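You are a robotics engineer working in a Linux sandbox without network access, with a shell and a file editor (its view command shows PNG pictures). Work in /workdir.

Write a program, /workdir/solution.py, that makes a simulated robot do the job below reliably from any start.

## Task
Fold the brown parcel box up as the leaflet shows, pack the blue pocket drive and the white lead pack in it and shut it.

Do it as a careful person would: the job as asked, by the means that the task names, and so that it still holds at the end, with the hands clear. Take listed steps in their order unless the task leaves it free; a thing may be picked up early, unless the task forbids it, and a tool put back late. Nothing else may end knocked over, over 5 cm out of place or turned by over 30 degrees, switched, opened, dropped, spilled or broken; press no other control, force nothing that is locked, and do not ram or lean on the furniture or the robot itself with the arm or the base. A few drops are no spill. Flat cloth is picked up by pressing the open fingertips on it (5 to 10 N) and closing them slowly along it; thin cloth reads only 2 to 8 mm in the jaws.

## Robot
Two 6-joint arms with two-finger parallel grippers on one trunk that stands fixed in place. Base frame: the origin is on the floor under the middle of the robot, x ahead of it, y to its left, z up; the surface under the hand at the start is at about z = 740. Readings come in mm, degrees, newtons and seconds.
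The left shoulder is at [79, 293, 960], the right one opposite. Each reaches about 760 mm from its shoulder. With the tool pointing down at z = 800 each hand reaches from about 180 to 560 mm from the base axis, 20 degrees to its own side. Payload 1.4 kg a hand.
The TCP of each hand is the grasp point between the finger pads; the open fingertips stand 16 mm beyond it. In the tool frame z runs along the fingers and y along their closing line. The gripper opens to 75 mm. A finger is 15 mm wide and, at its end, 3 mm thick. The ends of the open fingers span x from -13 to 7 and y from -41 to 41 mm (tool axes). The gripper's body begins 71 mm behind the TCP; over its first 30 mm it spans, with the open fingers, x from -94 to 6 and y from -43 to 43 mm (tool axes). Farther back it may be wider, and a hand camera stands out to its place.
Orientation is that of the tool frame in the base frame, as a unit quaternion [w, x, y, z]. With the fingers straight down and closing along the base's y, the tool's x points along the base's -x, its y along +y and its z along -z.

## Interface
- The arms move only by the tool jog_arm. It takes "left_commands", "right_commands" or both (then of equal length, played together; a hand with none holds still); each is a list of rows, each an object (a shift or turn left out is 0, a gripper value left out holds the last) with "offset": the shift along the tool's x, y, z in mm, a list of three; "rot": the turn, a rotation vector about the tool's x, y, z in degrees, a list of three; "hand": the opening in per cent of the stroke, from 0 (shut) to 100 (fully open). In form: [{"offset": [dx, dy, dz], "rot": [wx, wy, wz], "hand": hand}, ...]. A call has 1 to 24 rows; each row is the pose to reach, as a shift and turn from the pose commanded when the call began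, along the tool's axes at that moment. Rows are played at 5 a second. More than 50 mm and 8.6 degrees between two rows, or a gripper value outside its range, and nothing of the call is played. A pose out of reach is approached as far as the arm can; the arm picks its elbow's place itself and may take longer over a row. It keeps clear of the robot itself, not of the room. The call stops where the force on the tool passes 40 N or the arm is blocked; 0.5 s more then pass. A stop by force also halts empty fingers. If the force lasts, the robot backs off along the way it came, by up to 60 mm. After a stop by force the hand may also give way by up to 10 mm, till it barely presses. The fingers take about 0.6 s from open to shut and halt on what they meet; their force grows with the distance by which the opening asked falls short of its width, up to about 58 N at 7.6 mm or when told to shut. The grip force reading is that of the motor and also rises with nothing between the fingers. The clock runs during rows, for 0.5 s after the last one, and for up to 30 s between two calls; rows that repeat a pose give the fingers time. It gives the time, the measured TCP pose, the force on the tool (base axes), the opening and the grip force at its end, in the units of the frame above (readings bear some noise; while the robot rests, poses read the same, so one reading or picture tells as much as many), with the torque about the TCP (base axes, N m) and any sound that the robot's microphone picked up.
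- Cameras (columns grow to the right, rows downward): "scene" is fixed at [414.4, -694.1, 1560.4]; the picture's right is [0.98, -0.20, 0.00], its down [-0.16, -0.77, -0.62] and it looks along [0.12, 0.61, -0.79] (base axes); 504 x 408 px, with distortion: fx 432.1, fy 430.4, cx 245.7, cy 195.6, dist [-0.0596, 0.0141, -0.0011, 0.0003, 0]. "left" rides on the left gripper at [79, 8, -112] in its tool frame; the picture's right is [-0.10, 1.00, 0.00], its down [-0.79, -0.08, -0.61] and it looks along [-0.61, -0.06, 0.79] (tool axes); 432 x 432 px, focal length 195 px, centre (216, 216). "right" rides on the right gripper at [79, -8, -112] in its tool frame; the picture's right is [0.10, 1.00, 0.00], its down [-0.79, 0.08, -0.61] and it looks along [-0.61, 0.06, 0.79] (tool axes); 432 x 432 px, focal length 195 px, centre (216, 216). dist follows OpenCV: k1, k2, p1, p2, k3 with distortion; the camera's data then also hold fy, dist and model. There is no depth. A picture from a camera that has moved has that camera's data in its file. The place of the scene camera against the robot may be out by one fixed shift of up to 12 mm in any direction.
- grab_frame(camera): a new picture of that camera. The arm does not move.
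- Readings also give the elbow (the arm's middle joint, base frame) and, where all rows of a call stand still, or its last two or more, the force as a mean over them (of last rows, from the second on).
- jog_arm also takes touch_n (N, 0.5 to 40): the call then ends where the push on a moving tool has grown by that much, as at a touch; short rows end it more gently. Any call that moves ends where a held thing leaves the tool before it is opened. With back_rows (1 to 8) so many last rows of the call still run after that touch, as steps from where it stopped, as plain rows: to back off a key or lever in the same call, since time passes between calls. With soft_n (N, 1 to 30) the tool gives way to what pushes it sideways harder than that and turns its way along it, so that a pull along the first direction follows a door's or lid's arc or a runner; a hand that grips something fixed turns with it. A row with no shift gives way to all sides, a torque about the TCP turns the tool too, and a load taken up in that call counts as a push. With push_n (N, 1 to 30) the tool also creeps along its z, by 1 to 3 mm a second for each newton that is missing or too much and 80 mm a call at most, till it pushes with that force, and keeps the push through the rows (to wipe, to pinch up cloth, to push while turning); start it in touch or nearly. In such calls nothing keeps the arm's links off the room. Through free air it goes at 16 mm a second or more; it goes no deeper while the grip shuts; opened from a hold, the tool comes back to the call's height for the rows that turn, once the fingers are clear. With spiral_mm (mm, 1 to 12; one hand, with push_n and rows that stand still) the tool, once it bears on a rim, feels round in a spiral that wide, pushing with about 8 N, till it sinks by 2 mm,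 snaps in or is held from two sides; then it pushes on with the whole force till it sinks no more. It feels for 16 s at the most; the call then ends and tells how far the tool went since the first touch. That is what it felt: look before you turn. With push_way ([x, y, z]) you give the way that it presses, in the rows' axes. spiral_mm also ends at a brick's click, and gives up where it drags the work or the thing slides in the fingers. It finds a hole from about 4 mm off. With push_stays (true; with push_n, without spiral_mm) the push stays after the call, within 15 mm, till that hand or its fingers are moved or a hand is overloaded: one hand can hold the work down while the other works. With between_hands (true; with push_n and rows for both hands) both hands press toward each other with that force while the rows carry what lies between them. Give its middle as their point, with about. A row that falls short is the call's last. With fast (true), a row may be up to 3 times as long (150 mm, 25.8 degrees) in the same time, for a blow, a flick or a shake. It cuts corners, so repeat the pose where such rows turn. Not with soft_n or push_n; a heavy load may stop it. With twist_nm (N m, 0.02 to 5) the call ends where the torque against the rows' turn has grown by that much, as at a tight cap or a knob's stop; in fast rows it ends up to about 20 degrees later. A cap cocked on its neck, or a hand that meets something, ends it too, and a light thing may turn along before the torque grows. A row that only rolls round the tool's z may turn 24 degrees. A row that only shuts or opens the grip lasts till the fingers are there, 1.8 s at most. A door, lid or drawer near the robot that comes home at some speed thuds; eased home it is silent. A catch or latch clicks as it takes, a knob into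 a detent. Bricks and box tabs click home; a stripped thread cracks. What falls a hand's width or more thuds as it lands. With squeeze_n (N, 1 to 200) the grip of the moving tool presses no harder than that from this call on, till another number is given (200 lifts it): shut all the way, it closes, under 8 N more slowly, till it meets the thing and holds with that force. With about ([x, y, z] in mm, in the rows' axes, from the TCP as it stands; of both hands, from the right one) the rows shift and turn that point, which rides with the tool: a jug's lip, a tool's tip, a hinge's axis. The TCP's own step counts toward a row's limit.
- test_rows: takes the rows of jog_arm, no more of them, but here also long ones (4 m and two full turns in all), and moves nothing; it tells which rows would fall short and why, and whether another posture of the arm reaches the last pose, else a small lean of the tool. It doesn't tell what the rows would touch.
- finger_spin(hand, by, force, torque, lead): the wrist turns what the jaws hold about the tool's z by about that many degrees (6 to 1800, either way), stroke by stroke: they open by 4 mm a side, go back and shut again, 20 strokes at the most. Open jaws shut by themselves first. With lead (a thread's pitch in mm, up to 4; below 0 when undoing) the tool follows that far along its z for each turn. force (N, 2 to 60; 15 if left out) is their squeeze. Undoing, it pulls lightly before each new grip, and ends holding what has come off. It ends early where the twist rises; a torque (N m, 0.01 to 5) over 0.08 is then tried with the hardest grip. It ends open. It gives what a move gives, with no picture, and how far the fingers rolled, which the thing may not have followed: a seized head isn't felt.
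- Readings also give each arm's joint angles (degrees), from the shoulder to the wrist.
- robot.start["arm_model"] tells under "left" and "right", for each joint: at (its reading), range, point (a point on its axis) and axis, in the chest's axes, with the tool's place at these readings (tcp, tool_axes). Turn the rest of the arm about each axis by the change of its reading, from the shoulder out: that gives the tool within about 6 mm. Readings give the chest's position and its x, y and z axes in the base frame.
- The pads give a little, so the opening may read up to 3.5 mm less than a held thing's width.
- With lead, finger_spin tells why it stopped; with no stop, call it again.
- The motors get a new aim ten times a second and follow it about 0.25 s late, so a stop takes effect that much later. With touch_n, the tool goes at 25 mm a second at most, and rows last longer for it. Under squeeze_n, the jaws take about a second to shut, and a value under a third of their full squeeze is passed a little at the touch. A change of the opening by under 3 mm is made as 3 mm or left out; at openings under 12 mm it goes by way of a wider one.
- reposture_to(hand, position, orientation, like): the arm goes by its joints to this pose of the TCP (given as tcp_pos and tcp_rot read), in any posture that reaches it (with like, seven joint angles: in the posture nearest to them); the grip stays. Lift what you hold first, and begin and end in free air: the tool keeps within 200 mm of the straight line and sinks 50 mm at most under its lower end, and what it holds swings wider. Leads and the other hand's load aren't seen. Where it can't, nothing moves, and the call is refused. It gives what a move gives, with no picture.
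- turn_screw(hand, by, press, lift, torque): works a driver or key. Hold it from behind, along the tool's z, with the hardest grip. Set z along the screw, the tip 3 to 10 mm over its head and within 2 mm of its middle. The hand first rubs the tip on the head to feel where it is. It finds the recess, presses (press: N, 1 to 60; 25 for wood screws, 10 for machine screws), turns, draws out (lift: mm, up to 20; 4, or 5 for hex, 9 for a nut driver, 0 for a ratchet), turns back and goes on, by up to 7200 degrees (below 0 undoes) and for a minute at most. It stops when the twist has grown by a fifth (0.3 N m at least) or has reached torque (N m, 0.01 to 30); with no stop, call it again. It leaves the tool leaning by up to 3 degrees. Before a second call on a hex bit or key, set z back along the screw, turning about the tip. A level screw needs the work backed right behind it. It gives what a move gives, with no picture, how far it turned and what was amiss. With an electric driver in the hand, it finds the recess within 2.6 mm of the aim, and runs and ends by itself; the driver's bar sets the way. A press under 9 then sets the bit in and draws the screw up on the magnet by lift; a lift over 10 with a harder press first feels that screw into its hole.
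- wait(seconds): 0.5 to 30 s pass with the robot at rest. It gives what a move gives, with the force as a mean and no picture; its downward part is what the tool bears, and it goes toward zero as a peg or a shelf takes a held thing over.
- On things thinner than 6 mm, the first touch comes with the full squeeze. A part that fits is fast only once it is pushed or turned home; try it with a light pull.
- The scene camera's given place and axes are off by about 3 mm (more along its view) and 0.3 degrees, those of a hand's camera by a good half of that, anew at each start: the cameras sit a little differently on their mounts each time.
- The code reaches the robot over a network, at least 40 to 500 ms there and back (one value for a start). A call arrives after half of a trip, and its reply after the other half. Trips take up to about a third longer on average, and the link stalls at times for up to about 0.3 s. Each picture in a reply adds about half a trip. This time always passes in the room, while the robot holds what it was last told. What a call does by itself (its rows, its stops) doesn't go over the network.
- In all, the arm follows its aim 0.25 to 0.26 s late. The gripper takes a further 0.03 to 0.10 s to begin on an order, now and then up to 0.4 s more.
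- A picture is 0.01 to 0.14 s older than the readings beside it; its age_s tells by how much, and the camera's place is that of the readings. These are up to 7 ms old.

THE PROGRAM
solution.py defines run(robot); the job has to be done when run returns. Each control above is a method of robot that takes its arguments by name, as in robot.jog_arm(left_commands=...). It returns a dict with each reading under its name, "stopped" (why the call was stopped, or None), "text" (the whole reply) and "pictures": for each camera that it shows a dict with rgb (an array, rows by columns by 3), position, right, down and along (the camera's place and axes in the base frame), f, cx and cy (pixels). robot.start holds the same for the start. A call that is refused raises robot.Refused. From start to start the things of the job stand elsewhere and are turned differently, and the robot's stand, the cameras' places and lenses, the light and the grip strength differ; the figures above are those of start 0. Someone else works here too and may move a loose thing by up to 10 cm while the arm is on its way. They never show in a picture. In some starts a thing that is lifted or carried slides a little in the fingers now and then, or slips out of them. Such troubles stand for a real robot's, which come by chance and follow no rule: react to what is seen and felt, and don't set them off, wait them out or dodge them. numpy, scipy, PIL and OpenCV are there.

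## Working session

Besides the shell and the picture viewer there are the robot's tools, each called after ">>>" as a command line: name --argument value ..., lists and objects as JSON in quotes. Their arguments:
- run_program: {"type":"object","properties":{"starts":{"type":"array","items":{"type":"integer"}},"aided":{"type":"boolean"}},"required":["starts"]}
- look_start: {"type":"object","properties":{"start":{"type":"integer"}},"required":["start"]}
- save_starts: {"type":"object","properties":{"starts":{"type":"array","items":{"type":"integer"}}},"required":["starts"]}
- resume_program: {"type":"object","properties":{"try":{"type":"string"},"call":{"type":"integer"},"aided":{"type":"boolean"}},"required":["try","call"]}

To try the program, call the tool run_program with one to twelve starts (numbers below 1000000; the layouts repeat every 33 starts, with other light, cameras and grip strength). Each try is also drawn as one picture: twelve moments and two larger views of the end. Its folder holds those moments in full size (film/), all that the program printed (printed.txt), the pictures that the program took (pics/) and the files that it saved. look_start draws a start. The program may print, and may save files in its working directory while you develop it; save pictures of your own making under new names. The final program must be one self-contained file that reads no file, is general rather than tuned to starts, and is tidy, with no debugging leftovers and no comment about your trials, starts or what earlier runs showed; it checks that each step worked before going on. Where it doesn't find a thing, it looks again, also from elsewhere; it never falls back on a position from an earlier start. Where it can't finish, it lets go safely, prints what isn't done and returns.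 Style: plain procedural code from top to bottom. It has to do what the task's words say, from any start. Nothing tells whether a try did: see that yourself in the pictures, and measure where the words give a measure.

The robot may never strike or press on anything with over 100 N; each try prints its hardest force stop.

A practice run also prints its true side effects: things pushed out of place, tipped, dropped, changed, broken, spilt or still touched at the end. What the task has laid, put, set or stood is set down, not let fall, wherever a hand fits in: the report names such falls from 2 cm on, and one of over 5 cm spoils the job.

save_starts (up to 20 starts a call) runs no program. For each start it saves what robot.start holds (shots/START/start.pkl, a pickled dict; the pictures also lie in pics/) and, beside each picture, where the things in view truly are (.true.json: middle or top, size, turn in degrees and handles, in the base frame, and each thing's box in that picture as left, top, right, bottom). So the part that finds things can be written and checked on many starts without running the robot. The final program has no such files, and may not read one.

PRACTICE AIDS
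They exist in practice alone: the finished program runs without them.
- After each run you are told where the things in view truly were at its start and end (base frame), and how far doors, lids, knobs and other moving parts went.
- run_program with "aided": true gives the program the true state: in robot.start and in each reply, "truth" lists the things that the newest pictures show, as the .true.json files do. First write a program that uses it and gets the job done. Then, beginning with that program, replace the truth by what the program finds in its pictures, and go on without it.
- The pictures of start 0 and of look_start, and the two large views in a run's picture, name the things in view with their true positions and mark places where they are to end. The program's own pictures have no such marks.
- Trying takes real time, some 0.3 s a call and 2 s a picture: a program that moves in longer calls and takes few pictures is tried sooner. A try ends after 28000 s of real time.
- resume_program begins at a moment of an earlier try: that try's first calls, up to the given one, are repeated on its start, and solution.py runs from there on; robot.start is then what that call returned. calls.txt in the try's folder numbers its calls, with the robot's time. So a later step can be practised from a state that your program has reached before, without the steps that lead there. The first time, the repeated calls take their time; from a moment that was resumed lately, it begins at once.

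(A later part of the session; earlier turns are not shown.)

```bash
cd /workdir; grep -h "still\|FAILED\|grip \|END" runs/093_start*/out.txt | head -80; ls runs | tail -20
```

```text
56 still lead pack True bg 0.00 own 0.79 [518.5  79.6 142. ] [array([517.,  82.,  52.,  10.,   0.])]
58 still lead pack True bg 0.00 own 0.43 [518.5  79.6 142. ] [array([517.,  82.,  52.,  10.,   0.])]
88 still pocket drive True bg 0.00 own 1.00 [617.6 100.1  38.4] [array([613., 107., -51.,   8.,   0.])]
90 still pocket drive True bg 0.03 own 0.97 [617.6 100.1  38.4] [array([613., 107., -51.,   8.,   0.])]
END t 227.3  {'brown': array([ 473., -213.,  170.,    1.,    0.]), 'blue ': array([612., 106., -51.,   8.,   0.]), 'white': array([484., 109.,  52.,  10.,   0.]), 'leafl': array([ 783., -350.,  -92.,  133.,    0.]), 'ring ': array([881., 175., -90., 159.,   0.])}
57 still lead pack True bg 0.00 own 0.27 [315.8 272.9  89.3] [array([318., 271., 179.,  10.,   0.])]
59 still lead pack True bg 0.00 own 0.13 [315.8 272.9  89.3] [array([318., 271., 179.,  10.,   0.])]
67 still pocket drive True bg 0.00 own 1.00 [449.9 197.   42.2] [array([448., 198., -48.,   8.,   0.])]
69 still pocket drive True bg 0.01 own 0.99 [449.9 197.   42.2] [array([448., 198., -48.,   8.,   0.])]
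END t 146.1  {'brown': array([ 328.,  -24., -169.,    1.,    0.]), 'blue ': array([447., 197., -48.,   8.,   0.]), 'white': array([318., 271., 179.,  10.,   0.]), 'leafl': array([ 661., -233., -101.,  133.,    0.]), 'ring ': array([731., 325., -90., 159.,   0.])}
56 still lead pack True bg 0.00 own 0.33 [432.7 113.8  38.6] [array([435., 114., 129.,  10.,   0.])]
58 still lead pack True bg 0.00 own 0.16 [432.7 113.8  38.6] [array([435., 114., 129.,  10.,   0.])]
grip pocket drive: the pocket drive cannot be reached.
grip pocket drive: the pocket drive cannot be reached.
grip pocket drive: the pocket drive cannot be reached.
grip pocket drive: the pocket drive cannot be reached.
FAILED grip pocket drive did not work 
56 still lead pack True bg 0.00 own 0.27 [349.  124.6 111.7] [array([350., 128.,  21.,  10.,   0.])]
58 still lead pack True bg 0.00 own 0.11 [349.  124.6 111.7] [array([350., 128.,  21.,  10.,   0.])]
66 still pocket drive True bg 0.00 own 1.00 [492.2 102.4  58.8] [array([488., 108., -31.,   8.,   0.])]
68 still pocket drive True bg 0.00 own 1.00 [492.2 102.4  58.8] [array([488., 108., -31.,   8.,   0.])]
END t 142.5  {'brown': array([ 457., -164., -152.,    1.,    0.]), 'blue ': array([489., 109., -31.,   8.,   0.]), 'white': array([349., 129.,  22.,  10.,   0.]), 'leafl': array([ 781., -110.,  -70.,  133.,    0.]), 'ring ': array([831., 225., -90., 159.,   0.])}
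55 still lead pack True bg 0.00 own 0.80 [488.9 199.8 140.3] [array([ 490.,  202., -130.,   10.,    0.])]
57 still lead pack True bg 0.00 own 0.30 [488.9 199.8 140.3] [array([ 490.,  202., -130.,   10.,    0.])]
FAILED                                             ~~~~^^
    until('grip '+item['name'],lambda:bool(got),act,4)
57 still lead pack True bg 0.00 own 0.54 [359.1 259.7  21.8] [array([362., 261., 112.,  10.,   0.])]
59 still lead pack True bg 0.00 own 0.28 [359.1 259.7  21.8] [array([362., 261., 112.,  10.,   0.])]
67 still pocket drive True bg 0.00 own 1.00 [511.  253.1  76.8] [array([510., 257., -13.,   8.,   0.])]
69 still pocket drive True bg 0.00 own 1.00 [511.  253.1  76.8] [array([510., 257., -13.,   8.,   0.])]
END t 161.3  {'brown': array([ 530., -216.,   19.,    1.,    0.]), 'blue ': array([510., 257., -13.,   8.,   0.]), 'white': array([361., 261., 112.,  10.,   0.]), 'ring ': array([828., 410., -90., 159.,   0.])}
56 still lead pack True bg 0.00 own 0.14 [428.6 193.    0.4] [array([427., 190., -90.,  10.,   0.])]
58 still lead pack True bg 0.00 own 0.10 [428.6 193.    0.4] [array([427., 190., -90.,  10.,   0.])]
66 still pocket drive True bg 0.00 own 1.00 [553.1  66.1  51.9] [array([548.,  67., -38.,   8.,   0.])]
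68 still pocket drive True bg 0.00 own 0.99 [553.1  66.1  51.9] [array([548.,  67., -38.,   8.,   0.])]
END t 163.9  {'brown': array([ 363., -204., -156.,    1.,    0.]), 'blue ': array([549.,  67., -38.,   8.,   0.]), 'white': array([426., 190., -90.,  10.,   0.]), 'leafl': array([ 723., -276.,  -88.,  133.,    0.]), 'ring ': array([781., 225., -90., 159.,   0.])}
56 still lead pack True bg 0.00 own 0.25 [337.5 139.4 169.4] [array([ 342.,  141., -100.,   10.,    0.])]
58 still lead pack True bg 0.00 own 0.09 [337.5 139.4 169.4] [array([ 342.,  141., -100.,   10.,    0.])]
66 still pocket drive True bg 0.00 own 1.00 [452.8 176.4  34.1] [array([456., 182., 124.,   8.,   0.])]
68 still pocket drive True bg 0.00 own 1.00 [452.8 176.4  34.1] [array([456., 182., 124.,   8.,   0.])]
END t 141.0  {'brown': array([ 442., -123., -147.,    1.,    0.]), 'blue ': array([456., 182., 124.,   8.,   0.]), 'white': array([ 342.,  141., -100.,   10.,    0.]), 'leafl': array([748., -73., -72., 133.,   0.]), 'ring ': array([781., 275., -90., 159.,   0.])}
091_start156
091_start157
091_start158
091_start159
091_start160
091_start161
091_start162
091_start163
091_start164
091_start165
091_start185
091_start186
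093_start100
093_start134
093_start153
093_start161
093_start165
093_start36
093_start43
093_start64
```

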